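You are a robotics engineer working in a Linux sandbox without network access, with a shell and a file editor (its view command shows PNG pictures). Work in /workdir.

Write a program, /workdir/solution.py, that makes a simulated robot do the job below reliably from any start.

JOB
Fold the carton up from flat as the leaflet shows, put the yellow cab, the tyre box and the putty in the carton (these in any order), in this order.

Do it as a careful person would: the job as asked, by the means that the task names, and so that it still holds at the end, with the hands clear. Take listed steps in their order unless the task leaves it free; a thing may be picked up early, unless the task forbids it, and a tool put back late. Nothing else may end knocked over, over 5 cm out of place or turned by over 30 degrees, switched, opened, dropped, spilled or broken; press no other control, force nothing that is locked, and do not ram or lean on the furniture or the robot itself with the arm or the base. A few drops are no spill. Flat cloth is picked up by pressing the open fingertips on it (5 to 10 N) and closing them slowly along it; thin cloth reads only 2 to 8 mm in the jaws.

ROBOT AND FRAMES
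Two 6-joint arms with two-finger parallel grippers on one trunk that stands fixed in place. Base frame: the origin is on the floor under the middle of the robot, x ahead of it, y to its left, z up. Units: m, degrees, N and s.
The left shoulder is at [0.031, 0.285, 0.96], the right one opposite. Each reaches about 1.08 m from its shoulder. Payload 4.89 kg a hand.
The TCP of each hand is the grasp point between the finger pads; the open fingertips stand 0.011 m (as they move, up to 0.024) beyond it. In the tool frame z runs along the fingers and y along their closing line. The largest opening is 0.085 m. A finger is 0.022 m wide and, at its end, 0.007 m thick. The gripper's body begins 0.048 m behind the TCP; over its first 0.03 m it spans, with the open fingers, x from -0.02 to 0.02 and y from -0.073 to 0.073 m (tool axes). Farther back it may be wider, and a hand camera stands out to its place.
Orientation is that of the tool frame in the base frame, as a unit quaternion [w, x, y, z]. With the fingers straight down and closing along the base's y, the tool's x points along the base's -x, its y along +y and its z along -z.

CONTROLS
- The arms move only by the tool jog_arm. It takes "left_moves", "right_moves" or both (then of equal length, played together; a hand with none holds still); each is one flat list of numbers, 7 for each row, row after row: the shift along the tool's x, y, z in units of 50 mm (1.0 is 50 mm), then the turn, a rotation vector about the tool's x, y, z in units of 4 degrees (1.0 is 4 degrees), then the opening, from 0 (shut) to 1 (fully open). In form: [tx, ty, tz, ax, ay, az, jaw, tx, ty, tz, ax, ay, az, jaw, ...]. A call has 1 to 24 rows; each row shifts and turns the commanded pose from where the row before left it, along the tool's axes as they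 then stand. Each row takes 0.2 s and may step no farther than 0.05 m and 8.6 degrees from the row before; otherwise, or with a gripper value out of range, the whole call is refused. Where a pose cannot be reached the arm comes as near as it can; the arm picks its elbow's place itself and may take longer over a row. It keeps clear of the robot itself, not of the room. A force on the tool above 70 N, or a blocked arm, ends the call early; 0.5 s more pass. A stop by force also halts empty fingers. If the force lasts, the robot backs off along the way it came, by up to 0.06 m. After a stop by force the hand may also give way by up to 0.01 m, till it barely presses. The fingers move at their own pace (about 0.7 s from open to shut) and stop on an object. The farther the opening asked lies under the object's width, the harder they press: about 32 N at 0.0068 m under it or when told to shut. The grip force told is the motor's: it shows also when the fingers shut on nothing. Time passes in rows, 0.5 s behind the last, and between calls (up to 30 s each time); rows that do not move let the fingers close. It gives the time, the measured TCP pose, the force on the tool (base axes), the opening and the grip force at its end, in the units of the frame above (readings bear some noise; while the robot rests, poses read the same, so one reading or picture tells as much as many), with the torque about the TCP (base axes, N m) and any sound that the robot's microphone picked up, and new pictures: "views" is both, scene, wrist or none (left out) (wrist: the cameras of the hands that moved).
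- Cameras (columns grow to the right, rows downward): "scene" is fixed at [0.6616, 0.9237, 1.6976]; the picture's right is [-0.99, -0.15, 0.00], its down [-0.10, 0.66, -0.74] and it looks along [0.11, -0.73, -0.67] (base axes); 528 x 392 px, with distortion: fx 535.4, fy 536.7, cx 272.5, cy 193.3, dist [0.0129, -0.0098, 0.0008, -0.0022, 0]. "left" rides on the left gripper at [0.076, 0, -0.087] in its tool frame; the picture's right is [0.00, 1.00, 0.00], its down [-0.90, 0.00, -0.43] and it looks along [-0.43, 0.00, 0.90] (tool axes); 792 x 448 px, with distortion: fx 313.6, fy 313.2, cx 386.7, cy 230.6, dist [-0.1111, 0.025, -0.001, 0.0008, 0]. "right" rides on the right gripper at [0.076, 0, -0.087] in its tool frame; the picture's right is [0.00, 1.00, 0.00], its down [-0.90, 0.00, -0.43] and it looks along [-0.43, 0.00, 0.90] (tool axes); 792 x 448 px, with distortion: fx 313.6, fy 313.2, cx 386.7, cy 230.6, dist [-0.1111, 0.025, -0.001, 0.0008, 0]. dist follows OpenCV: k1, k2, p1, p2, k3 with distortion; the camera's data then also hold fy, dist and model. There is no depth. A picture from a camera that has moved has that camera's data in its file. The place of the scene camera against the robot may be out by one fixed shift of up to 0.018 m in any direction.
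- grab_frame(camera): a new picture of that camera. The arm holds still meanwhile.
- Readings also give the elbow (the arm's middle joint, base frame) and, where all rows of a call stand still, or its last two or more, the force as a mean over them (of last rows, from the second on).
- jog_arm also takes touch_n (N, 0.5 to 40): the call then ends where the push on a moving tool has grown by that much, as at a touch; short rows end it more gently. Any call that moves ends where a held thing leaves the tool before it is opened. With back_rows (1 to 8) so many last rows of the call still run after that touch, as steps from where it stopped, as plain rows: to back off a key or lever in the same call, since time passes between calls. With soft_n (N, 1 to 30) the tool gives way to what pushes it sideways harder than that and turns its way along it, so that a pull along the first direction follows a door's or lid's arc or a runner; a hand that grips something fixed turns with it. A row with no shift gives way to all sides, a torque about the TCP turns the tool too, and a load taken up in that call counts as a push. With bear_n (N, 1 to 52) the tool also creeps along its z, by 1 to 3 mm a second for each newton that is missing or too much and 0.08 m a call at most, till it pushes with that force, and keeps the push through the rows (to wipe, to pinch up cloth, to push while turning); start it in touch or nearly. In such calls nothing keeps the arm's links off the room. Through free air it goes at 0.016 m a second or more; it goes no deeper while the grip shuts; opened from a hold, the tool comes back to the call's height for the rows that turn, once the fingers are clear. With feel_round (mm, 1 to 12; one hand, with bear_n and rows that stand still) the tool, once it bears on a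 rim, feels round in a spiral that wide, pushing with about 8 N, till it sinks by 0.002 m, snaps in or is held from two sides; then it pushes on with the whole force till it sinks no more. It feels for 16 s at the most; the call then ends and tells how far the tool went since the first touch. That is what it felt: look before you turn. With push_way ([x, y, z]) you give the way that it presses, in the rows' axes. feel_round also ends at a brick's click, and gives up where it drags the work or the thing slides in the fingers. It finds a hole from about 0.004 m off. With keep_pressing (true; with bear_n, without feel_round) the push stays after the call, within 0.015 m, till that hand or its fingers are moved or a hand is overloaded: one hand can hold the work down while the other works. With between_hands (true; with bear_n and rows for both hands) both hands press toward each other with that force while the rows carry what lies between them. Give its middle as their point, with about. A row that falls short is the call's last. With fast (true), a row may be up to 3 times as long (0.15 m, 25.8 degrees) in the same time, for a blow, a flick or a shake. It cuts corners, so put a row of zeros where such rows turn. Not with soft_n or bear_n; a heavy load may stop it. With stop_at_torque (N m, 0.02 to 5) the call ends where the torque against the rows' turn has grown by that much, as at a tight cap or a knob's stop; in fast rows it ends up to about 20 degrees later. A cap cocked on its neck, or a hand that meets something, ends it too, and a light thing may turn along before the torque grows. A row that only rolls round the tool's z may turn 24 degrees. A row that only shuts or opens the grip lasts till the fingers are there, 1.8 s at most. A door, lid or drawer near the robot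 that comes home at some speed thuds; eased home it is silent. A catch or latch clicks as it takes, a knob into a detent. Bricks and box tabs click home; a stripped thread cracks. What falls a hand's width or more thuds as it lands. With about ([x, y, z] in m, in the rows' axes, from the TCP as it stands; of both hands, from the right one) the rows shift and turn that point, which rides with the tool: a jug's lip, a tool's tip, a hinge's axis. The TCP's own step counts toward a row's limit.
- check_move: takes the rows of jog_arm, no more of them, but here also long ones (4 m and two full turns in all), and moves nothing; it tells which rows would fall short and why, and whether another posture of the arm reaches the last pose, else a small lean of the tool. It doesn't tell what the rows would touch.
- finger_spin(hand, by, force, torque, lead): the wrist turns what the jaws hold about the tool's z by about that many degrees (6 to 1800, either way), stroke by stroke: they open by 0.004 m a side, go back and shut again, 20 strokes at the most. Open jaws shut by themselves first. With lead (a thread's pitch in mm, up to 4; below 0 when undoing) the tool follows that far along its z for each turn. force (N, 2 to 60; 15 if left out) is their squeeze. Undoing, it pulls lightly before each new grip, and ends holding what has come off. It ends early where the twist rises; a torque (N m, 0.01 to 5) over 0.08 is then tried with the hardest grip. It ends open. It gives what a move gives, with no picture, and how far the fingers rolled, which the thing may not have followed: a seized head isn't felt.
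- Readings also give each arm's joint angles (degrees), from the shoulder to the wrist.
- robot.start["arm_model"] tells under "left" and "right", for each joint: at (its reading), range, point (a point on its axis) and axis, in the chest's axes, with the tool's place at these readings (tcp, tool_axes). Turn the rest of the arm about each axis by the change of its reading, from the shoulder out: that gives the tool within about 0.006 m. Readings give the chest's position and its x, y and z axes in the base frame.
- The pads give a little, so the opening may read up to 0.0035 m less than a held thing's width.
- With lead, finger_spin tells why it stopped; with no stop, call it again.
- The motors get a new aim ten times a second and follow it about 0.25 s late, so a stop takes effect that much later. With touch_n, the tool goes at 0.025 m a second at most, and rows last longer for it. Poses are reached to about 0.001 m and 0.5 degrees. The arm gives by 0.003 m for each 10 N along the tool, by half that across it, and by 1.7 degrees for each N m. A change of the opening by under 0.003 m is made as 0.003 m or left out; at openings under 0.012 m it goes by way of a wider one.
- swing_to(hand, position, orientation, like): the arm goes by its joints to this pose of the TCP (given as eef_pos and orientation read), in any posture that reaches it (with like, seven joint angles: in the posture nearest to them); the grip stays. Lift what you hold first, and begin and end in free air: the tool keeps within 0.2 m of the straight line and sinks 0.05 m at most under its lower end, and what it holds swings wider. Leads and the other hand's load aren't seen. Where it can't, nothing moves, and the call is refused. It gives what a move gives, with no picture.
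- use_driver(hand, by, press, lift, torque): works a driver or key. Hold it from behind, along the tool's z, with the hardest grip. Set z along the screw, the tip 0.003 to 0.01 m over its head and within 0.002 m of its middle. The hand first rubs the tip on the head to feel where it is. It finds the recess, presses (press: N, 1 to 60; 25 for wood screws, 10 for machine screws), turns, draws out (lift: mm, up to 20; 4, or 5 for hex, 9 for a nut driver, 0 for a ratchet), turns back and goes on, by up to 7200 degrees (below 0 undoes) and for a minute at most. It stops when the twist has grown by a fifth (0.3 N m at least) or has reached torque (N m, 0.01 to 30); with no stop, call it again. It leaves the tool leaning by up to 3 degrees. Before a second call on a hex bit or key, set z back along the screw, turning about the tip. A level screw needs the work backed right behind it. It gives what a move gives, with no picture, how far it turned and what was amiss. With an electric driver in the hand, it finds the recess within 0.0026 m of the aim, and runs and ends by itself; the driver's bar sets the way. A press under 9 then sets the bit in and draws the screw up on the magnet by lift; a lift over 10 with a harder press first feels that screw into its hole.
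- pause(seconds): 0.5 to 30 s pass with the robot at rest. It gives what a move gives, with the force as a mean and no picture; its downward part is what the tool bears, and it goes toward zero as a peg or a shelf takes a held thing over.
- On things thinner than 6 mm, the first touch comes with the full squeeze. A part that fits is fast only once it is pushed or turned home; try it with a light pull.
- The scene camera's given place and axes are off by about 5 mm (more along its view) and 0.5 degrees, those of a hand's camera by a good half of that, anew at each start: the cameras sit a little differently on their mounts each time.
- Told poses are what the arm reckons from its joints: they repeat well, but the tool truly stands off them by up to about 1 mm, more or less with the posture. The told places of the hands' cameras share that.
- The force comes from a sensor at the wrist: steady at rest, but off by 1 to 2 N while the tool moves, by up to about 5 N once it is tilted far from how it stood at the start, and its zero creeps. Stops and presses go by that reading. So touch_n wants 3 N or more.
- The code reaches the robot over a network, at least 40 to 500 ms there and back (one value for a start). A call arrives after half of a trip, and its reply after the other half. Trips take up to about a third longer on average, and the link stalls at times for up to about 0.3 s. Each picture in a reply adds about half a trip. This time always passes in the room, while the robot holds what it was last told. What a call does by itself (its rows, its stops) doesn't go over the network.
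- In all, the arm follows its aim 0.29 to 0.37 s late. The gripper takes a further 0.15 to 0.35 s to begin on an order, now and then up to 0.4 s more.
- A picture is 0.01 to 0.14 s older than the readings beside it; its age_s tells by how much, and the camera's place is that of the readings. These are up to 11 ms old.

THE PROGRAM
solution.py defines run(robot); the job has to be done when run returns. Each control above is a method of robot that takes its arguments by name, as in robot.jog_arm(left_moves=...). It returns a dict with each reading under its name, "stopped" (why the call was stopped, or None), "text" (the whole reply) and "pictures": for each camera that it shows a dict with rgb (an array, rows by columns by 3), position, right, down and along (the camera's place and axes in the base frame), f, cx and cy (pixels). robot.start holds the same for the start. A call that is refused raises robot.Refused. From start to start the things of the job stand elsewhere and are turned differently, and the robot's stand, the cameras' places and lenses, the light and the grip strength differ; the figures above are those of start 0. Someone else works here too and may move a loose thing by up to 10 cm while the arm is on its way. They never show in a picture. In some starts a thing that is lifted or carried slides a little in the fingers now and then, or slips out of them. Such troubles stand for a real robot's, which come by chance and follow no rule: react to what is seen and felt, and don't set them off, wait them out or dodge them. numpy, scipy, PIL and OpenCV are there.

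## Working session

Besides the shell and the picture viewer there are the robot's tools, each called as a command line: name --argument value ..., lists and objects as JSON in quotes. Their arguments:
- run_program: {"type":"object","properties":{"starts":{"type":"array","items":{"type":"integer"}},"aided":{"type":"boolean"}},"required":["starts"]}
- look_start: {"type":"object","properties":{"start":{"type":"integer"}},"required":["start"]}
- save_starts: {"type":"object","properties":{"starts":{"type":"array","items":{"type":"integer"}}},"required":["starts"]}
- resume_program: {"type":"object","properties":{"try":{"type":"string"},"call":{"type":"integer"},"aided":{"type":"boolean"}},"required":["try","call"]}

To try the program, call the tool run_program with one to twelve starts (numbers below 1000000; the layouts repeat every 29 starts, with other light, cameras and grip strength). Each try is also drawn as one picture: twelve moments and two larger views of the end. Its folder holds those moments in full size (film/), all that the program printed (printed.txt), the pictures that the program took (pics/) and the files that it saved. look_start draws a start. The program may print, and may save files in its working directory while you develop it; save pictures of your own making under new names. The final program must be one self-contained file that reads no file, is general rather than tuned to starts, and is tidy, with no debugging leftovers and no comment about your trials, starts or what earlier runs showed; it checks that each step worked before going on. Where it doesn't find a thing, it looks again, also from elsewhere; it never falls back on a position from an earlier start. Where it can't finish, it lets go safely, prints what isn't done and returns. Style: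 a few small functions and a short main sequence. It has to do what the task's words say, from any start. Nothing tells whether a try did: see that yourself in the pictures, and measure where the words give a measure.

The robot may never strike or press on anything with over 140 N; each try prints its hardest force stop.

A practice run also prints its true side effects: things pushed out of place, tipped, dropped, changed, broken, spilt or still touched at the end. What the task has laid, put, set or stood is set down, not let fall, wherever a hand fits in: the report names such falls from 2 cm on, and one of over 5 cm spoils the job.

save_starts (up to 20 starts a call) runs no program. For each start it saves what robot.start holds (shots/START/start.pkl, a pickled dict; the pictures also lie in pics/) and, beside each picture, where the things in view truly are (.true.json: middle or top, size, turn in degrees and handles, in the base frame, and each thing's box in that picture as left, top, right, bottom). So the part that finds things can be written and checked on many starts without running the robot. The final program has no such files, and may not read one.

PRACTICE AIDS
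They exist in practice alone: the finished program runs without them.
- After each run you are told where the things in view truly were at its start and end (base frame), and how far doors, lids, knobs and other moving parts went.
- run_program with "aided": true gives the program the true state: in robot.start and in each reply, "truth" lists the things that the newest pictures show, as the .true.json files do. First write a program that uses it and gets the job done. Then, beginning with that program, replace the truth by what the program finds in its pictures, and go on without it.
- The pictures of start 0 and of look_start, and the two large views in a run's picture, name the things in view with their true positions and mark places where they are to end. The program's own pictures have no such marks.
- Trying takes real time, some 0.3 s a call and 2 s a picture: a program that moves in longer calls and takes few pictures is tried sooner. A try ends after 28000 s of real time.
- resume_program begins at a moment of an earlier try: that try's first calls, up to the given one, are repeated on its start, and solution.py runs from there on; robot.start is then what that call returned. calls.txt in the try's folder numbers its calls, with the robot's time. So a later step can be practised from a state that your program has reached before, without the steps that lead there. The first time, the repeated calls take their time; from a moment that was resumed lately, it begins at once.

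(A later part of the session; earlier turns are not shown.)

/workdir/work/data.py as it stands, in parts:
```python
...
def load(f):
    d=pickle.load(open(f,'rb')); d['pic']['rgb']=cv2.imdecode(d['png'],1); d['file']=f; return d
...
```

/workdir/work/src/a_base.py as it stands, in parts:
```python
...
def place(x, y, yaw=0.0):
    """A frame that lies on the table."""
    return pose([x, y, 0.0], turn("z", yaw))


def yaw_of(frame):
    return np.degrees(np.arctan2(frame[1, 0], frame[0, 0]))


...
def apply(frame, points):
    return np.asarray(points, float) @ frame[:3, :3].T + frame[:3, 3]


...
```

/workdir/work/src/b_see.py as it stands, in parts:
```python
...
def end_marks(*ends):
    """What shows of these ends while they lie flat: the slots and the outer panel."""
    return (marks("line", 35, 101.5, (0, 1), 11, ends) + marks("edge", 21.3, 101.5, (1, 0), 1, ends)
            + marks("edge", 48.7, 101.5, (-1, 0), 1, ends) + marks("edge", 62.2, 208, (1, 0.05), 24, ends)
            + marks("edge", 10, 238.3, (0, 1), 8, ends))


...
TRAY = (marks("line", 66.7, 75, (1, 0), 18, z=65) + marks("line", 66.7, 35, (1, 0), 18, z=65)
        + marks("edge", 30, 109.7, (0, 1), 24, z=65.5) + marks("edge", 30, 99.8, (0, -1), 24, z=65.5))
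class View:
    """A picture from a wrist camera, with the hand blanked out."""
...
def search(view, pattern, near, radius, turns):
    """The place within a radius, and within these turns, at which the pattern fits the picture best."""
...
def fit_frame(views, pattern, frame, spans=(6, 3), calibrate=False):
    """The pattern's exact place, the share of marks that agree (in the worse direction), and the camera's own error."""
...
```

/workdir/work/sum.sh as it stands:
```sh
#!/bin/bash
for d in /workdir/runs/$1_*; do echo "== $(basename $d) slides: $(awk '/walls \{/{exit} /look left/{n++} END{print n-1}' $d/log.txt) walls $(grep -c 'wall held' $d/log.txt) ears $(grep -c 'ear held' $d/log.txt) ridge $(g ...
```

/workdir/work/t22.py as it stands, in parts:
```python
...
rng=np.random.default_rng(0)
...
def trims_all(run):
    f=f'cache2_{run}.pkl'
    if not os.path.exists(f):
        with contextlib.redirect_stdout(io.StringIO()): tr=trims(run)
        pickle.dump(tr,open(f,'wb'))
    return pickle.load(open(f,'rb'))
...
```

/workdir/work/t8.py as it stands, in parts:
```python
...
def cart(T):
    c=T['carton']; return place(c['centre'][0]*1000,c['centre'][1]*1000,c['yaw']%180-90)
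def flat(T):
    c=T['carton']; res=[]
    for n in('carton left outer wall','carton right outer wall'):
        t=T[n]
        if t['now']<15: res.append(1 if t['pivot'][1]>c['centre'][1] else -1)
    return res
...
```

run_program --starts '[48,55,33,41,58,59,60,61]' --aided true

```text
start 48: the program ran to its end; ended at 731 s after 305 calls; force stops 0; side effects: none; picture: runs/045_start48/film.png
truly, at the start (base frame, m): carton middle [0.81, 0.254, 0.741], turned -86.0 degrees; yellow cab middle [0.905, -0.11, 0.767], turned 117.0 degrees; carton inside top [0.814, 0.254, 0.743], turned -86.0 degrees; tyre box middle [0.77, -0.162, 0.758], turned 107.0 degrees; putty middle [0.686, -0.22, 0.759], turned -18.0 degrees; carton front wall middle [0.712, 0.247, 0.741], turned to 0.0 degrees (shut 90.0, open 0.0); carton left front ear middle [0.704, 0.381, 0.741], turned to 0.0 degrees (shut 90.0, open 0.0); carton left outer wall middle [0.8, 0.393, 0.741], turned to 0.0 degrees (shut 90.0, open 0.0); carton left wall top middle [0.797, 0.428, 0.741], turned to 0.0 degrees (shut 90.0, open 0.0); carton right front ear middle [0.723, 0.112, 0.741], turned to 0.0 degrees (shut 90.0, open 0.0); carton left inner wall middle [0.795, 0.462, 0.741], turned to 0.0 degrees (shut 90.0, open 0.0); carton right outer wall middle [0.82, 0.114, 0.741], turned to 0.0 degrees (shut 90.0, open 0.0); carton back wall middle [0.908, 0.261, 0.741], turned to 0.0 degrees (shut 90.0, open 0.0); carton left back ear middle [0.897, 0.395, 0.741], turned to 0.0 degrees (shut 90.0, open 0.0); carton right wall top middle [0.823, 0.079, 0.741], turned to 0.0 degrees (shut 90.0, open 0.0); carton right inner wall middle [0.825, 0.045, 0.741], turned to 0.0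 degrees (shut 90.0, open 0.0)
truly, at the end (base frame, m): carton middle [0.69, 0.131, 0.741], turned -88.0 degrees; yellow cab middle [0.692, 0.076, 0.77], turned -88.0 degrees; carton inside top [0.694, 0.131, 0.743], turned -88.0 degrees; tyre box middle [0.69, 0.146, 0.761], turned 2.0 degrees; putty middle [0.686, 0.201, 0.762], turned 63.0 degrees; carton right wall top middle [0.694, 0.026, 0.804], turned to 93.1 degrees (shut 90.0, open 0.0); carton right inner wall middle [0.694, 0.03, 0.773], turned to 86.3 degrees (shut 90.0, open 0.0); carton right outer wall middle [0.694, 0.023, 0.773], turned to 89.6 degrees (shut 90.0, open 0.0); carton right front ear middle [0.657, 0.025, 0.772], turned to 89.6 degrees (shut 90.0, open 0.0); carton right back ear middle [0.731, 0.027, 0.772], turned to 89.6 degrees (shut 90.0, open 0.0); carton front wall middle [0.623, 0.129, 0.773], turned to 89.4 degrees (shut 90.0, open 0.0); carton back wall middle [0.757, 0.134, 0.773], turned to 89.2 degrees (shut 90.0, open 0.0); carton left wall top middle [0.686, 0.236, 0.805], turned to 90.2 degrees (shut 90.0, open 0.0); carton left inner wall middle [0.686, 0.232, 0.773], turned to 89.2 degrees (shut 90.0, open 0.0); carton left outer wall middle [0.686, 0.24, 0.773], turned to 89.6 degrees (shut 90.0, open 0.0); carton left front ear middle [0.649, 0.235, 0.772], turned to 89.6 degrees (shut 90.0, open 0.0)
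truly, parts that move: carton front wall turns from 90 (shut) to 0 (open) degrees: 0 at the start, 0 to 131.3 on the way, 89.4 at the end; carton left front ear turns from 90 (shut) to 0 (open) degrees: 0 at the start, -0.1 to 144.6 on the way, 89.6 at the end; carton left outer wall turns from 90 (shut) to 0 (open) degrees: 0 at the start, 0 to 89.7 on the way, 89.6 at the end; carton left wall top turns from 90 (shut) to 0 (open) degrees: 0 at the start, 0 to 98.3 on the way, 90.2 at the end; carton right front ear turns from 90 (shut) to 0 (open) degrees: 0 at the start, -0.1 to 145 on the way, 89.6 at the end; carton left inner wall turns from 90 (shut) to 0 (open) degrees: 0 at the start, 0 to 103.2 on the way, 89.2 at the end; carton right outer wall turns from 90 (shut) to 0 (open) degrees: 0 at the start, 0 to 96.5 on the way, 89.6 at the end; carton back wall turns from 90 (shut) to 0 (open) degrees: 0 at the start, 0 to 134.2 on the way, 89.2 at the end
The carton is folded, and the cab, the tyre box and the putty are in it.

start 55: the program ran to its end; ended at 433 s after 210 calls; force stops 0; side effects: none; picture: runs/045_start55/film.png
truly, at the start (base frame, m): carton middle [0.759, 0.213, 0.741], turned -104.0 degrees; yellow cab middle [0.949, -0.148, 0.767], turned 54.0 degrees; carton inside top [0.763, 0.212, 0.743], turned -104.0 degrees; tyre box middle [0.645, -0.186, 0.758], turned 82.0 degrees; putty middle [0.819, -0.229, 0.759], turned -85.0 degrees; carton left front ear middle [0.697, 0.366, 0.741], turned to 0.0 degrees (shut 90.0, open 0.0); carton front wall middle [0.664, 0.236, 0.741], turned to 0.0 degrees (shut 90.0, open 0.0); carton left outer wall middle [0.792, 0.349, 0.741], turned to 0.0 degrees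 (shut 90.0, open 0.0); carton left wall top middle [0.801, 0.383, 0.741], turned to 0.0 degrees (shut 90.0, open 0.0); carton left inner wall middle [0.809, 0.416, 0.741], turned to 0.0 degrees (shut 90.0, open 0.0); carton right inner wall middle [0.71, 0.009, 0.741], turned to 0.0 degrees (shut 90.0, open 0.0); carton left back ear middle [0.885, 0.321, 0.741], turned to 0.0 degrees (shut 90.0, open 0.0); carton right wall top middle [0.718, 0.043, 0.741], turned to 0.0 degrees (shut 90.0, open 0.0); carton right front ear middle [0.633, 0.104, 0.741], turned to 0.0 degrees (shut 90.0, open 0.0); carton back wall middle [0.855, 0.189, 0.741], turned to 0.0 degrees (shut 90.0, open 0.0); carton right outer wall middle [0.726, 0.077, 0.741], turned to 0.0 degrees (shut 90.0, open 0.0)
truly, at the end (base frame, m): carton middle [0.655, 0.205, 0.741], turned -88.0 degrees; yellow cab middle [0.949, -0.148, 0.767], turned 54.0 degrees; carton inside top [0.659, 0.205, 0.743], turned -88.0 degrees; tyre box middle [0.645, -0.186, 0.758], turned 82.0 degrees; putty middle [0.819, -0.229, 0.759], turned -85.0 degrees; carton right wall top middle [0.659, 0.1, 0.804], turned to 94.1 degrees (shut 90.0, open 0.0); carton right inner wall middle [0.659, 0.103, 0.773], turned to 85.3 degrees (shut 90.0, open 0.0); carton right back ear middle [0.697, 0.101, 0.773], turned to 89.6 degrees (shut 90.0, open 0.0); carton back wall middle [0.723, 0.207, 0.773], turned to 87.1 degrees (shut 90.0, open 0.0); carton right outer wall middle [0.659, 0.096, 0.773], turned to 89.6 degrees (shut 90.0, open 0.0); carton right front ear middle [0.621, 0.098, 0.773], turned to 89.6 degrees (shut 90.0, open 0.0); carton left back ear middle [0.689, 0.316, 0.773], turned to 80.9 degrees (shut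 90.0, open 0.0); carton front wall middle [0.587, 0.202, 0.773], turned to 87.6 degrees (shut 90.0, open 0.0); carton left front ear middle [0.612, 0.313, 0.773], turned to 80.0 degrees (shut 90.0, open 0.0); carton left wall top middle [0.648, 0.379, 0.742], turned to 0.7 degrees (shut 90.0, open 0.0); carton left inner wall middle [0.647, 0.414, 0.743], turned to 0.7 degrees (shut 90.0, open 0.0)
truly, parts that move: carton left front ear turns from 90 (shut) to 0 (open) degrees: 0 at the start, -0.1 to 138.5 on the way, 80 at the end; carton front wall turns from 90 (shut) to 0 (open) degrees: 0 at the start, 0 to 132.6 on the way, 87.6 at the end; carton left outer wall turns from 90 (shut) to 0 (open) degrees: 0 at the start, 0 to 1.8 on the way, 0.1 at the end; carton left wall top turns from 90 (shut) to 0 (open) degrees: 0 at the start, 0 to 1.1 on the way, 0.7 at the end; carton left inner wall turns from 90 (shut) to 0 (open) degrees: 0 at the start, 0 to 0.9 on the way, 0.7 at the end; carton right inner wall turns from 90 (shut) to 0 (open) degrees: 0 at the start, 0 to 102.6 on the way, 85.3 at the end; carton left back ear turns from 90 (shut) to 0 (open) degrees: 0 at the start, 0 to 140.1 on the way, 80.9 at the end; carton right wall top turns from 90 (shut) to 0 (open) degrees: 0 at the start, 0 to 96.4 on the way, 94.1 at the end
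Not done: folding the carton and packing it (a hand does not get to its place).

start 33: the program ran to its end; ended at 612 s after 283 calls; force stops 0; side effects: none; picture: runs/045_start33/film.png
truly, at the start (base frame, m): carton middle [0.82, 0.245, 0.741], turned 89.0 degrees; yellow cab middle [0.728, -0.129, 0.767], turned -164.0 degrees; carton inside top [0.816, 0.245, 0.743], turned 89.0 degrees; tyre box middle [0.889, -0.238, 0.758], turned 102.0 degrees; putty middle [0.917, -0.113, 0.759], turned -115.0 degrees; carton back wall middle [0.722, 0.246, 0.741], turned to 0.0 degrees (shut 90.0, open 0.0); carton right back ear middle [0.725, 0.381, 0.741], turned to 0.0 degrees (shut 90.0, open 0.0); carton left back ear middle [0.722, 0.111, 0.741], turned to 0.0 degrees (shut 90.0, open 0.0); carton right outer wall middle [0.821, 0.385, 0.741], turned to 0.0 degrees (shut 90.0, open 0.0); carton left outer wall middle [0.819, 0.105, 0.741], turned to 0.0 degrees (shut 90.0, open 0.0); carton right wall top middle [0.822, 0.42, 0.741], turned to 0.0 degrees (shut 90.0, open 0.0); carton left wall top middle [0.818, 0.07, 0.741], turned to 0.0 degrees (shut 90.0, open 0.0); carton right inner wall middle [0.822, 0.454, 0.741], turned to 0.0 degrees (shut 90.0, open 0.0); carton left inner wall middle [0.818, 0.036, 0.741], turned to 0.0 degrees (shut 90.0, open 0.0)
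truly, at the end (base frame, m): carton middle [0.74, 0.073, 0.741], turned 91.0 degrees; yellow cab middle [0.742, 0.011, 0.77], turned -89.0 degrees; carton inside top [0.736, 0.073, 0.743], turned 91.0 degrees; tyre box middle [0.737, 0.087, 0.761], turned -179.0 degrees; putty middle [0.738, 0.143, 0.762], turned -40.0 degrees; carton left wall top middle [0.742, -0.032, 0.804], turned to 91.1 degrees (shut 90.0, open 0.0); carton left inner wall middle [0.742, -0.029, 0.773], turned to 88.2 degrees (shut 90.0, open 0.0); carton left outer wall middle [0.742, -0.036, 0.773], turned to 89.6 degrees (shut 90.0, open 0.0); carton left front ear middle [0.779, -0.032, 0.772], turned to 89.6 degrees (shut 90.0, open 0.0); carton left back ear middle [0.705, -0.033, 0.772], turned to 89.6 degrees (shut 90.0, open 0.0); carton front wall middle [0.807, 0.074, 0.773], turned to 89.3 degrees (shut 90.0, open 0.0); carton back wall middle [0.673, 0.071, 0.773], turned to 89.3 degrees (shut 90.0, open 0.0); carton right wall top middle [0.738, 0.178, 0.805], turned to 88.5 degrees (shut 90.0, open 0.0); carton right inner wall middle [0.738, 0.174, 0.774], turned to 90.8 degrees (shut 90.0, open 0.0); carton right outer wall middle [0.738, 0.181, 0.773], turned to 89.6 degrees (shut 90.0, open 0.0); carton right back ear middle [0.701, 0.177, 0.772], turned to 89.6 degrees (shut 90.0, open 0.0)
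truly, parts that move: carton back wall turns from 90 (shut) to 0 (open) degrees: 0 at the start, 0 to 131.3 on the way, 89.3 at the end; carton right back ear turns from 90 (shut) to 0 (open) degrees: 0 at the start, -0.1 to 142.3 on the way, 89.6 at the end; carton left back ear turns from 90 (shut) to 0 (open) degrees: 0 at the start, -0.1 to 145.1 on the way, 89.6 at the end; carton right outer wall turns from 90 (shut) to 0 (open) degrees: 0 at the start, 0 to 89.8 on the way, 89.6 at the end; carton left outer wall turns from 90 (shut) to 0 (open) degrees: 0 at the start, 0 to 96.6 on the way, 89.6 at the end; carton right wall top turns from 90 (shut) to 0 (open) degrees: 0 at the start, 0 to 98.3 on the way, 88.5 at the end; carton left wall top turns from 90 (shut) to 0 (open) degrees: 0 at the start, 0 to 99 on the way, 91.1 at the end; carton right inner wall turns from 90 (shut) to 0 (open) degrees: 0 at the start, 0 to 101.9 on the way, 90.8 at the end
The carton is folded, and the cab, the tyre box and the putty are in it.

start 41: the program ran to its end; ended at 600 s after 282 calls; force stops 0; side effects: none; picture: runs/045_start41/film.png
truly, at the start (base frame, m): carton middle [0.772, 0.31, 0.741], turned 42.0 degrees; yellow cab middle [0.786, -0.036, 0.767], turned 54.0 degrees; carton inside top [0.769, 0.313, 0.743], turned 42.0 degrees; tyre box middle [0.92, -0.025, 0.758], turned 53.0 degrees; putty middle [0.794, -0.225, 0.759], turned 25.0 degrees; carton back wall middle [0.706, 0.383, 0.741], turned to 0.0 degrees (shut 90.0, open 0.0); carton left back ear middle [0.607, 0.291, 0.741], turned to 0.0 degrees (shut 90.0, open 0.0); carton right back ear middle [0.807, 0.472, 0.741], turned to 0.0 degrees (shut 90.0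, open 0.0); carton left outer wall middle [0.668, 0.216, 0.741], turned to 0.0 degrees (shut 90.0, open 0.0); carton left inner wall middle [0.617, 0.17, 0.741], turned to 0.0 degrees (shut 90.0, open 0.0); carton left wall top middle [0.642, 0.193, 0.741], turned to 0.0 degrees (shut 90.0, open 0.0); carton right outer wall middle [0.876, 0.404, 0.741], turned to 0.0 degrees (shut 90.0, open 0.0); carton left front ear middle [0.737, 0.148, 0.741], turned to 0.0 degrees (shut 90.0, open 0.0); carton right wall top middle [0.902, 0.427, 0.741], turned to 0.0 degrees (shut 90.0, open 0.0); carton front wall middle [0.838, 0.237, 0.741], turned to 0.0 degrees (shut 90.0, open 0.0); carton right inner wall middle [0.927, 0.45, 0.741], turned to 0.0 degrees (shut 90.0, open 0.0)
truly, at the end (base frame, m): carton middle [0.686, 0.139, 0.741], turned 93.0 degrees; yellow cab middle [0.688, 0.086, 0.77], turned 93.0 degrees; carton inside top [0.682, 0.139, 0.743], turned 93.0 degrees; tyre box middle [0.686, 0.155, 0.761], turned 3.0 degrees; putty middle [0.682, 0.21, 0.762], turned 99.0 degrees; carton left wall top middle [0.692, 0.034, 0.804], turned to 92.6 degrees (shut 90.0, open 0.0); carton left inner wall middle [0.692, 0.038, 0.773], turned to 86.7 degrees (shut 90.0, open 0.0); carton left outer wall middle [0.692, 0.031, 0.773], turned to 89.6 degrees (shut 90.0, open 0.0); carton left back ear middle [0.655, 0.032, 0.772], turned to 89.6 degrees (shut 90.0, open 0.0); carton left front ear middle [0.729, 0.036, 0.772], turned to 89.6 degrees (shut 90.0, open 0.0); carton back wall middle [0.619, 0.135, 0.773], turned to 89.4 degrees (shut 90.0, open 0.0); carton front wall middle [0.752, 0.143, 0.773], turned to 89.2 degrees (shut 90.0, open 0.0); carton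 right wall top middle [0.679, 0.244, 0.804], turned to 90.8 degrees (shut 90.0, open 0.0); carton right inner wall middle [0.68, 0.24, 0.773], turned to 88.5 degrees (shut 90.0, open 0.0); carton right outer wall middle [0.679, 0.247, 0.773], turned to 89.6 degrees (shut 90.0, open 0.0); carton right back ear middle [0.642, 0.242, 0.772], turned to 89.6 degrees (shut 90.0, open 0.0)
truly, parts that move: carton back wall turns from 90 (shut) to 0 (open) degrees: 0 at the start, 0 to 131.5 on the way, 89.4 at the end; carton left back ear turns from 90 (shut) to 0 (open) degrees: 0 at the start, -0.2 to 145.9 on the way, 89.6 at the end; carton right back ear turns from 90 (shut) to 0 (open) degrees: 0 at the start, -0.2 to 143.6 on the way, 89.6 at the end; carton left outer wall turns from 90 (shut) to 0 (open) degrees: 0 at the start, 0 to 95.7 on the way, 89.6 at the end; carton left inner wall turns from 90 (shut) to 0 (open) degrees: 0 at the start, 0 to 109 on the way, 86.7 at the end; carton left wall top turns from 90 (shut) to 0 (open) degrees: 0 at the start, -0.1 to 99.4 on the way, 92.6 at the end; carton right outer wall turns from 90 (shut) to 0 (open) degrees: 0 at the start, 0 to 89.8 on the way, 89.6 at the end; carton left front ear turns from 90 (shut) to 0 (open) degrees: 0 at the start, -1 to 140.2 on the way, 89.6 at the end
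The carton is folded, and the cab, the tyre box and the putty are in it.

start 58: the program ran to its end; ended at 626 s after 297 calls; force stops 0; side effects: none; picture: runs/045_start58/film.png
truly, at the start (base frame, m): carton middle [0.78, 0.097, 0.741], turned -124.0 degrees; yellow cab middle [0.949, -0.206, 0.767], turned 110.0 degrees; carton inside top [0.784, 0.094, 0.743], turned -124.0 degrees; tyre box middle [0.826, -0.247, 0.758], turned -129.0 degrees; putty middle [0.744, -0.211, 0.759], turned -3.0 degrees; carton front wall middle [0.699, 0.151, 0.741], turned to 0.0 degrees (shut 90.0, open 0.0); carton left front ear middle [0.774, 0.262, 0.741], turned to 0.0 degrees (shut 90.0, open 0.0); carton right front ear middle [0.625, 0.038, 0.741], turned to 0.0 degrees (shut 90.0, open 0.0); carton left outer wall middle [0.858, 0.213, 0.741], turned to 0.0 degrees (shut 90.0, open 0.0); carton left wall top middle [0.877, 0.242, 0.741], turned to 0.0 degrees (shut 90.0, open 0.0); carton left inner wall middle [0.896, 0.271, 0.741], turned to 0.0 degrees (shut 90.0, open 0.0); carton right outer wall middle [0.703, -0.02, 0.741], turned to 0.0 degrees (shut 90.0, open 0.0); carton right wall top middle [0.684, -0.049, 0.741], turned to 0.0 degrees (shut 90.0, open 0.0); carton back wall middle [0.862, 0.042, 0.741], turned to 0.0 degrees (shut 90.0, open 0.0); carton left back ear middle [0.936, 0.156, 0.741], turned to 0.0 degrees (shut 90.0, open 0.0); carton right inner wall middle [0.665, -0.078, 0.741], turned to 0.0 degrees (shut 90.0, open 0.0)
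truly, at the end (base frame, m): carton middle [0.687, 0.141, 0.741], turned -88.0 degrees; yellow cab middle [0.687, 0.092, 0.77], turned 93.0 degrees; carton inside top [0.691, 0.141, 0.743], turned -88.0 degrees; tyre box middle [0.685, 0.156, 0.761], turned -178.0 degrees; putty middle [0.683, 0.212, 0.762], turned 73.0 degrees; carton right wall top middle [0.691, 0.036, 0.804], turned to 92.6 degrees (shut 90.0, open 0.0); carton right inner wall middle [0.691, 0.04, 0.773], turned to 86.8 degrees (shut 90.0, open 0.0); carton right outer wall middle [0.691, 0.032, 0.773], turned to 89.6 degrees (shut 90.0, open 0.0); carton right front ear middle [0.654, 0.034, 0.772], turned to 89.6 degrees (shut 90.0, open 0.0); carton right back ear middle [0.728, 0.037, 0.772], turned to 89.6 degrees (shut 90.0, open 0.0); carton front wall middle [0.62, 0.138, 0.773], turned to 89.4 degrees (shut 90.0, open 0.0); carton back wall middle [0.753, 0.144, 0.773], turned to 89.2 degrees (shut 90.0, open 0.0); carton left wall top middle [0.682, 0.246, 0.805], turned to 89.8 degrees (shut 90.0, open 0.0); carton left inner wall middle [0.683, 0.242, 0.774], turned to 89.6 degrees (shut 90.0, open 0.0); carton left outer wall middle [0.682, 0.249, 0.773], turned to 89.6 degrees (shut 90.0, open 0.0); carton left front ear middle [0.646, 0.244, 0.772], turned to 89.6 degrees (shut 90.0, open 0.0)
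truly, parts that move: carton front wall turns from 90 (shut) to 0 (open) degrees: 0 at the start, 0 to 131.9 on the way, 89.4 at the end; carton left front ear turns from 90 (shut) to 0 (open) degrees: 0 at the start, -0.1 to 141.8 on the way, 89.6 at the end; carton right front ear turns from 90 (shut) to 0 (open) degrees: 0 at the start, -0.1 to 145.4 on the way, 89.6 at the end; carton left outer wall turns from 90 (shut) to 0 (open) degrees: 0 at the start, 0 to 89.7 on the way, 89.6 at the end; carton left wall top turns from 90 (shut) to 0 (open) degrees: 0 at the start, 0 to 98.3 on the way, 89.8 at the end; carton left inner wall turns from 90 (shut) to 0 (open) degrees: 0 at the start, 0 to 100.2 on the way, 89.6 at the end; carton right outer wall turns from 90 (shut) to 0 (open) degrees: 0 at the start, 0 to 96.2 on the way, 89.6 at the end; carton right wall top turns from 90 (shut) to 0 (open) degrees: 0 at the start, 0 to 98.7 on the way, 92.6 at the end
The carton is folded, and the cab, the tyre box and the putty are in it.

start 59: the program ran to its end; ended at 582 s after 274 calls; force stops 0; side effects: none; picture: runs/045_start59/film.png
truly, at the start (base frame, m): carton middle [0.844, 0.222, 0.741], turned 98.0 degrees; yellow cab middle [0.814, -0.088, 0.767], turned 102.0 degrees; carton inside top [0.84, 0.221, 0.743], turned 98.0 degrees; tyre box middle [0.926, -0.092, 0.758], turned 35.0 degrees; putty middle [0.846, -0.253, 0.759], turned 77.0 degrees; carton right back ear middle [0.729, 0.341, 0.741], turned to 0.0 degrees (shut 90.0, open 0.0); carton right wall top middle [0.819, 0.395, 0.741], turned to 0.0 degrees (shut 90.0, open 0.0); carton right outer wall middle [0.824, 0.36, 0.741], turned to 0.0 degrees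 (shut 90.0, open 0.0); carton right inner wall middle [0.814, 0.429, 0.741], turned to 0.0 degrees (shut 90.0, open 0.0); carton back wall middle [0.747, 0.207, 0.741], turned to 0.0 degrees (shut 90.0, open 0.0); carton right front ear middle [0.92, 0.369, 0.741], turned to 0.0 degrees (shut 90.0, open 0.0); carton left inner wall middle [0.875, 0.015, 0.741], turned to 0.0 degrees (shut 90.0, open 0.0); carton left back ear middle [0.769, 0.074, 0.741], turned to 0.0 degrees (shut 90.0, open 0.0); carton front wall middle [0.941, 0.236, 0.741], turned to 0.0 degrees (shut 90.0, open 0.0); carton left wall top middle [0.87, 0.049, 0.741], turned to 0.0 degrees (shut 90.0, open 0.0)
truly, at the end (base frame, m): carton middle [0.69, 0.133, 0.741], turned 92.0 degrees; yellow cab middle [0.691, 0.08, 0.77], turned 91.0 degrees; carton inside top [0.686, 0.133, 0.743], turned 92.0 degrees; tyre box middle [0.692, 0.147, 0.761], turned 1.0 degrees; putty middle [0.689, 0.203, 0.762], turned 151.0 degrees; carton left wall top middle [0.693, 0.028, 0.804], turned to 91.2 degrees (shut 90.0, open 0.0); carton left inner wall middle [0.693, 0.031, 0.773], turned to 88.1 degrees (shut 90.0, open 0.0); carton left outer wall middle [0.693, 0.024, 0.773], turned to 89.6 degrees (shut 90.0, open 0.0); carton left back ear middle [0.656, 0.027, 0.772], turned to 89.6 degrees (shut 90.0, open 0.0); carton left front ear middle [0.73, 0.029, 0.772], turned to 89.6 degrees (shut 90.0, open 0.0); carton back wall middle [0.624, 0.131, 0.773], turned to 89.4 degrees (shut 90.0, open 0.0); carton front wall middle [0.757, 0.135, 0.773], turned to 89.2 degrees (shut 90.0, open 0.0); carton right wall top middle [0.687, 0.238, 0.804], turned to 90.9 degrees (shut 90.0, open 0.0); carton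 right inner wall middle [0.688, 0.234, 0.773], turned to 88.4 degrees (shut 90.0, open 0.0); carton right outer wall middle [0.687, 0.241, 0.773], turned to 89.6 degrees (shut 90.0, open 0.0); carton right back ear middle [0.651, 0.237, 0.772], turned to 89.6 degrees (shut 90.0, open 0.0)
truly, parts that move: carton right back ear turns from 90 (shut) to 0 (open) degrees: 0 at the start, -0.1 to 142.1 on the way, 89.6 at the end; carton right wall top turns from 90 (shut) to 0 (open) degrees: 0 at the start, 0 to 98.3 on the way, 90.9 at the end; carton right outer wall turns from 90 (shut) to 0 (open) degrees: 0 at the start, 0 to 89.7 on the way, 89.6 at the end; carton right inner wall turns from 90 (shut) to 0 (open) degrees: 0 at the start, 0 to 101.3 on the way, 88.4 at the end; carton back wall turns from 90 (shut) to 0 (open) degrees: 0 at the start, 0 to 132 on the way, 89.4 at the end; carton right front ear turns from 90 (shut) to 0 (open) degrees: 0 at the start, -1.2 to 138.4 on the way, 89.6 at the end; carton left inner wall turns from 90 (shut) to 0 (open) degrees: 0 at the start, 0 to 108.6 on the way, 88.1 at the end; carton left back ear turns from 90 (shut) to 0 (open) degrees: 0 at the start, -0.1 to 144.6 on the way, 89.6 at the end
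The carton is folded, and the cab, the tyre box and the putty are in it.

start 60: the program ran to its end; ended at 673 s after 286 calls; force stops 0; side effects: none; picture: runs/045_start60/film.png
truly, at the start (base frame, m): carton middle [0.759, 0.156, 0.741], turned 79.0 degrees; yellow cab middle [0.876, -0.11, 0.767], turned -139.0 degrees; carton inside top [0.755, 0.157, 0.743], turned 79.0 degrees; tyre box middle [0.744, -0.165, 0.758], turned -150.0 degrees; putty middle [0.954, 0.006, 0.759], turned 22.0 degrees; carton right back ear middle [0.688, 0.306, 0.741], turned to 0.0 degrees (shut 90.0, open 0.0); carton right outer wall middle [0.784, 0.294, 0.741], turned to 0.0 degrees (shut 90.0, open 0.0); carton back wall middle [0.662, 0.174, 0.741], turned to 0.0 degrees (shut 90.0, open 0.0); carton right wall top middle [0.791, 0.328, 0.741], turned to 0.0 degrees (shut 90.0, open 0.0); carton right inner wall middle [0.797, 0.362, 0.741], turned to 0.0 degrees (shut 90.0, open 0.0); carton left inner wall middle [0.72, -0.05, 0.741], turned to 0.0 degrees (shut 90.0, open 0.0); carton left wall top middle [0.727, -0.016, 0.741], turned to 0.0 degrees (shut 90.0, open 0.0); carton right front ear middle [0.878, 0.271, 0.741], turned to 0.0 degrees (shut 90.0, open 0.0); carton left outer wall middle [0.733, 0.018, 0.741], turned to 0.0 degrees (shut 90.0, open 0.0); carton left back ear middle [0.639, 0.041, 0.741], turned to 0.0 degrees (shut 90.0, open 0.0); carton front wall middle [0.855, 0.138, 0.741], turned to 0.0 degrees (shut 90.0, open 0.0)
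truly, at the end (base frame, m): carton middle [0.688, 0.136, 0.741], turned 92.0 degrees; yellow cab middle [0.688, 0.082, 0.77], turned -88.0 degrees; carton inside top [0.684, 0.136, 0.743], turned 92.0 degrees; tyre box middle [0.689, 0.15, 0.761], turned -179.0 degrees; putty middle [0.685, 0.207, 0.762], turned 82.0 degrees; carton left wall top middle [0.691, 0.031, 0.805], turned to 88.6 degrees (shut 90.0, open 0.0); carton left inner wall middle [0.691, 0.034, 0.774], turned to 90.7 degrees (shut 90.0, open 0.0); carton left outer wall middle [0.691, 0.027, 0.773], turned to 89.6 degrees (shut 90.0, open 0.0); carton left back ear middle [0.654, 0.03, 0.772], turned to 89.6 degrees (shut 90.0, open 0.0); carton left front ear middle [0.728, 0.032, 0.772], turned to 89.6 degrees (shut 90.0, open 0.0); carton back wall middle [0.621, 0.134, 0.773], turned to 89.4 degrees (shut 90.0, open 0.0); carton front wall middle [0.755, 0.138, 0.773], turned to 89.2 degrees (shut 90.0, open 0.0); carton right wall top middle [0.685, 0.241, 0.804], turned to 94.0 degrees (shut 90.0, open 0.0); carton right inner wall middle [0.685, 0.237, 0.773], turned to 85.3 degrees (shut 90.0, open 0.0); carton right outer wall middle [0.685, 0.244, 0.773], turned to 89.6 degrees (shut 90.0, open 0.0); carton right back ear middle [0.648, 0.24, 0.772], turned to 89.6 degrees (shut 90.0, open 0.0)
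truly, parts that move: carton right back ear turns from 90 (shut) to 0 (open) degrees: 0 at the start, -0.1 to 144.7 on the way, 89.6 at the end; carton right outer wall turns from 90 (shut) to 0 (open) degrees: 0 at the start, 0 to 89.8 on the way, 89.6 at the end; carton back wall turns from 90 (shut) to 0 (open) degrees: 0 at the start, 0 to 131.1 on the way, 89.4 at the end; carton right wall top turns from 90 (shut) to 0 (open) degrees: 0 at the start, 0 to 98.2 on the way, 94 at the end; carton right inner wall turns from 90 (shut) to 0 (open) degrees: 0 at the start, 0 to 99 on the way, 85.3 at the end; carton left inner wall turns from 90 (shut) to 0 (open) degrees: 0 at the start, 0 to 105.7 on the way, 90.7 at the end; carton left wall top turns from 90 (shut) to 0 (open) degrees: 0 at the start, 0 to 99.2 on the way, 88.6 at the end; carton right front ear turns from 90 (shut) to 0 (open) degrees: 0 at the start, -0.9 to 138.5 on the way, 89.6 at the end
The carton is folded, and the cab, the tyre box and the putty are in it.

start 61: the program ran to its end; ended at 605 s after 275 calls; force stops 0; side effects: none; picture: runs/045_start61/film.png
truly, at the start (base frame, m): carton middle [0.801, 0.067, 0.741], turned 107.0 degrees; yellow cab middle [0.911, -0.25, 0.767], turned -10.0 degrees; carton inside top [0.797, 0.066, 0.743], turned 107.0 degrees; tyre box middle [0.796, -0.278, 0.758], turned 152.0 degrees; putty middle [0.691, -0.154, 0.759], turned 59.0 degrees; carton right back ear middle [0.669, 0.167, 0.741], turned to 0.0 degrees (shut 90.0, open 0.0); carton right inner wall middle [0.739, 0.267, 0.741], turned to 0.0 degrees (shut 90.0, open 0.0); carton right wall top middle [0.749, 0.234, 0.741], turned to 0.0 degrees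 (shut 90.0, open 0.0); carton right outer wall middle [0.759, 0.201, 0.741], turned to 0.0 degrees (shut 90.0, open 0.0); carton back wall middle [0.707, 0.038, 0.741], turned to 0.0 degrees (shut 90.0, open 0.0)
truly, at the end (base frame, m): carton middle [0.689, 0.13, 0.741], turned 92.0 degrees; yellow cab middle [0.69, 0.081, 0.77], turned 92.0 degrees; carton inside top [0.685, 0.13, 0.743], turned 92.0 degrees; tyre box middle [0.69, 0.147, 0.761], turned -178.0 degrees; putty middle [0.685, 0.202, 0.762], turned 125.0 degrees; carton left wall top middle [0.693, 0.025, 0.804], turned to 93.9 degrees (shut 90.0, open 0.0); carton left inner wall middle [0.693, 0.029, 0.773], turned to 85.4 degrees (shut 90.0, open 0.0); carton left outer wall middle [0.693, 0.022, 0.773], turned to 89.6 degrees (shut 90.0, open 0.0); carton left back ear middle [0.656, 0.024, 0.772], turned to 89.6 degrees (shut 90.0, open 0.0); carton left front ear middle [0.73, 0.027, 0.772], turned to 89.6 degrees (shut 90.0, open 0.0); carton back wall middle [0.622, 0.128, 0.773], turned to 89.4 degrees (shut 90.0, open 0.0); carton front wall middle [0.756, 0.133, 0.773], turned to 89.1 degrees (shut 90.0, open 0.0); carton right wall top middle [0.685, 0.236, 0.804], turned to 92.1 degrees (shut 90.0, open 0.0); carton right inner wall middle [0.685, 0.232, 0.773], turned to 87.2 degrees (shut 90.0, open 0.0); carton right outer wall middle [0.685, 0.239, 0.773], turned to 89.6 degrees (shut 90.0, open 0.0); carton right back ear middle [0.648, 0.234, 0.772], turned to 89.6 degrees (shut 90.0, open 0.0)
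truly, parts that move: carton right back ear turns from 90 (shut) to 0 (open) degrees: 0 at the start, -0.1 to 141.6 on the way, 89.6 at the end; carton right inner wall turns from 90 (shut) to 0 (open) degrees: 0 at the start, 0 to 101.6 on the way, 87.2 at the end; carton right wall top turns from 90 (shut) to 0 (open) degrees: 0 at the start, -0.2 to 98.9 on the way, 92.1 at the end; carton right outer wall turns from 90 (shut) to 0 (open) degrees: 0 at the start, 0 to 89.7 on the way, 89.6 at the end; carton back wall turns from 90 (shut) to 0 (open) degrees: 0 at the start, 0 to 129.8 on the way, 89.4 at the end; carton left back ear turns from 90 (shut) to 0 (open) degrees: 0 at the start, -0.1 to 146.5 on the way, 89.6 at the end; carton left inner wall turns from 90 (shut) to 0 (open) degrees: 0 at the start, 0 to 98.9 on the way, 85.4 at the end; carton left wall top turns from 90 (shut) to 0 (open) degrees: 0 at the start, 0 to 98.9 on the way, 93.9 at the end
The carton is folded, and the cab, the tyre box and the putty are in it.
```

```bash
cd /workdir/work; ./sum.sh 045; tail -22 /workdir/runs/045_start55/log.txt | cut -c1-260; tail -16 /workdir/runs/045_start55/calls.txt | cut -c1-250
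```

```text
== 045_start33 slides: 2 walls 2 ears 4 ridge 2 carried 3 gmax  g 34.3 (-2.7,14.1,179.9) 0.761 0 (0.8,-62.0,-90.1) 0.77 0 (-0.6,70.0,-41.1) 0.762 0 
== 045_start41 slides: 3 walls 2 ears 4 ridge 2 carried 3 gmax  g 18.5 (1.0,16.0,-0.6) 0.761 0 (-1.4,-53.0,89.4) 0.77 0 (0.5,71.1,95.4) 0.762 0 
== 045_start48 slides: 3 walls 2 ears 4 ridge 2 carried 4 gmax  g 21.8 (0.6,15.0,-0.2) 0.761 0 (-0.2,-55.0,-90.2) 0.77 0 (-1.3,70.1,60.8) 0.762 0 
!! STUCK the fingers close on nothing pack_goods:1079 < pack:1061 < carry:1230 < carry:981 < take:955
== 045_start55 slides: 4 walls 2 ears 4 ridge 1 carried 0 gmax  (-25.3,-390.3,79.8) 0.758 0 (279.9,-364.3,51.8) 0.767 0 (146.8,-440.1,-87.2) 0.759 0 
!! STUCK a hand does not get to its place fold_end:803 < bring:605 < slide:587 < press:545 < travel:524
== 045_start58 slides: 3 walls 2 ears 4 ridge 2 carried 4 gmax  g 29.4 (-1.4,15.1,179.8) 0.761 0 (-1.9,-49.0,90.8) 0.77 0 (-1.2,71.1,70.8) 0.762 0 
== 045_start59 slides: 3 walls 2 ears 4 ridge 2 carried 3 gmax  g 20.6 (2.3,13.9,-0.4) 0.761 0 (-0.3,-53.0,89.6) 0.77 0 (0.7,70.0,149.6) 0.762 0 
== 045_start60 slides: 3 walls 2 ears 4 ridge 2 carried 4 gmax  g 16.2 (1.4,14.0,179.3) 0.761 0 (-1.6,-54.0,-89.7) 0.77 0 (-0.9,71.1,80.3) 0.762 0 
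== 045_start61 slides: 3 walls 2 ears 4 ridge 2 carried 3 gmax  g 19.3 (1.7,16.9,179.8) 0.761 0 (-0.9,-49.0,89.8) 0.77 0 (-1.2,72.1,122.8) 0.762 0 
[168] top: tip [ -58.9 -138.1   99.8] F [-1.2 -1.6  0.7] w 0.0 g 17.4 C(647.0,213.0,0.0) L2=1 R1=77 R2=5 R3=4 eLB=81 eLF=80 eRB=84 eRF=85 wB=69 wF=70
[169] lifted: tip [ -88.6 -214.1   14.5] F [-1.2 -0.5  1.2] w 0.0 g 17.8 C(647.0,213.0,0.0) L2=1 R1=37 R2=1 R3=1 eLB=81 eLF=80 eRB=84 eRF=85 wB=69 wF=70
[171] up: tip [  -0.9 -121.5  113.6] F [ 0.  -1.3  1.3] w 0.0 g 17.9 C(647.0,213.0,0.0) L2=1 R1=85 R2=5 R3=5 eLB=81 eLF=80 eRB=88 eRF=88 wB=69 wF=70
[172] over: tip [ -0.9 -71.1  76.8] F [-0.5  0.2  7.9] w 0.0 g 17.8 C(647.0,213.0,0.0) L2=1 R1=96 R2=31 R3=41 eLB=81 eLF=80 eRB=110 eRF=110 wB=69 wF=69
   [173] STOP stopped in row 2 (left hand): the held thing left the tool; the commanded pose is now the measured one
[178] walls in: tip [ -0.7 108.5  60.1] F [ 0.2 -0.4  7.1] w 52.1 g 1.3 C(647.0,213.0,0.0) L2=1 R1=91 R2=40 R3=40 eLB=81 eLF=80 eRB=97 eRF=100 wB=84 wF=85
[179] open: tip [ -0.4 -97.3  77.7] F [0.8 0.4 3.2] w 54.7 g 0.6 C(647.0,213.0,-0.4) L2=1 L3=1 R1=88 R2=42 R3=40 eLB=81 eLF=80 eRB=89 eRF=89 wF=86
[180] low: tip [ -1.1 -94.6  15.4] F [-1.   1.4  2.5] w 34.6 g 1.1 C(647.0,213.0,0.0) L2=1 R1=90 R2=94 R3=60 eLB=81 eLF=80 eRB=90 eRF=90 wB=85 wF=87
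[185] squeezed: tip [   1.  -104.8   15.7] F [ 0.2 -2.1  0.9] w 9.5 g 10.0 C(646.0,213.0,-1.0) L2=1 R1=90 R2=78 R3=102 eLB=81 eLF=80 eRB=90 eRF=90 wB=85 wF=87
[190] tucked: tip [  -0.1 -103.9   92.3] F [ 0.  -0.2  1. ] w 39.9 g 0.0 C(646.0,213.0,-0.6) L2=1 L3=1 R1=90 R2=78 R3=101 eLB=81 eLF=80 eRB=90 eRF=90 wF=87
[194] t=406.9 look right (647.4,216.0,-0.9) err (1.4,3.1,-0.3)
   [196] heard: click, click
[197] ridge: tip [  1.  -98.6  64.9] F [-3.2 -1.5 20.3] w 0.0 g 13.2 C(646.0,213.0,-0.4) L2=1 L3=1 R1=90 R2=94 R3=85 eLB=81 eLF=80 eRB=90 eRF=90 wB=87 wF=87
[202] t=419.9 look right (666.1,217.9,4.3) err (20.0,5.1,4.9)
!! STUCK a hand does not get to its place fold_end:803 < bring:605 < slide:587 < press:545 < travel:524
[205] TROUBLE left: tip [  5.9 159.8  15. ] F [ 2.5 -0.5  6.7] w 0.0 g 15.9 
[205] TROUBLE right: tip [ 21.9 -30.3  22. ] F [ 4.  -1.6 50.5] w 66.9 g 14.8 
   [206] STOP stopped in row 3 (right hand): the held thing left the tool; the commanded pose is now the measured one
[210] end: tip [  5.9 174.8 149.6] F [ 0.7 -0.4 -0.2] w 0.0 g 16.6 C(655.0,205.0,2.2) L2=1 L3=1 R1=90 R2=94 R3=85 eLB=81 eLF=80 eRB=90 eRF=90 wB=87 wF=88
FINAL tyre box (-25.3,-390.3,79.8) 0.758 0
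FINAL yellow cab (279.9,-364.3,51.8) 0.767 0
FINAL putty (146.8,-440.1,-87.2) 0.759 0
195 409.6 s jog_arm
196 412.0 s jog_arm
197 414.8 s jog_arm
198 416.3 s jog_arm
199 417.3 s jog_arm
200 418.9 s jog_arm
201 419.9 s jog_arm
202 420.1 s grab_frame
203 424.1 s jog_arm
204 425.7 s jog_arm
205 427.3 s jog_arm
206 429.1 s jog_arm
207 431.1 s jog_arm
208 432.5 s jog_arm
209 432.6 s grab_frame
210 433.0 s grab_frame
```

```bash
cd /workdir/work; cat > t25.py <<'E'
from t22 import *
def proj(v,P):
    q=apply(inv(v.camera),P); return cv2.projectPoints(q,np.zeros(3),np.zeros(3),v.lens,v.dist)[0][:,0]
T=[]
for a in sys.argv[1:]:
    run,n=a.split(':'); d=load(f'/workdir/runs/{run}/v{int(n):03d}.pkl'); v=View(d['pic'],trims_all(run)[d['hand']]); C=cart(d['T']); P=end_marks(*flat(d['T'])) or TRAY
    worst=None
    for k in range(12):
        S=search(v,P,C@place(*rng.uniform(-3,3,2),rng.uniform(-1,1)),130,np.arange(-39,39,2)); F,q,_=fit_frame([v],P,S)
        e=inv(C)@F; print(a,(inv(C)@S)[:2,3],round(yaw_of(inv(C)@S),1),e[:2,3],round(yaw_of(e),1),q)
        if worst is None or norm(e[:2,3])>worst[0]: worst=(norm(e[:2,3]),F)
    im=cv2.resize(np.clip(v.rgb,0,255).astype(np.uint8)[...,::-1].copy(),None,fx=2,fy=2,interpolation=cv2.INTER_CUBIC)
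    for F,c in((C,(0,255,0)),(worst[1],(0,0,255))):
      for m in P:
        Q=m.middle+np.array([[-1],[1]])*m.half*np.cross(m.normal,[0,0,1])
        for x in (proj(v,apply(F,Q))*2+0.5).astype(int): cv2.circle(im,tuple(map(int,x)),2,c,-1)
    T.append(im)
cv2.imwrite('v.png',np.vstack(T))
E
python t25.py 045_start55:202
```

```text
045_start55:202 [8.9 2.5] 2.1 [2.  2.8] 0.3 1.0
045_start55:202 [1.1 1.9] -0.2 [2.  2.9] 0.2 1.0
045_start55:202 [12.6  3.4] 3.1 [2.1 2.9] 0.3 1.0
045_start55:202 [0.6 1.9] 0.0 [2.  2.9] 0.3 1.0
045_start55:202 [14.1  3.3] 3.5 [20.1  5.2] 5.3 0.6666666666666666
045_start55:202 [4.1 2.2] 1.1 [1.9 2.9] 0.2 1.0
045_start55:202 [0.8 1.5] 0.1 [1.9 2.8] 0.2 1.0
045_start55:202 [13.7  3.1] 3.3 [20.   5.2] 5.3 0.6666666666666666
045_start55:202 [0.7 1.3] -0.0 [2.1 2.9] 0.3 1.0
045_start55:202 [-1.1  1.1] -0.7 [1.9 2.9] 0.2 1.0
045_start55:202 [1.2 3.3] 0.3 [1.9 2.9] 0.2 1.0
045_start55:202 [3.3 2.1] 0.6 [1.9 2.8] 0.2 1.0
```

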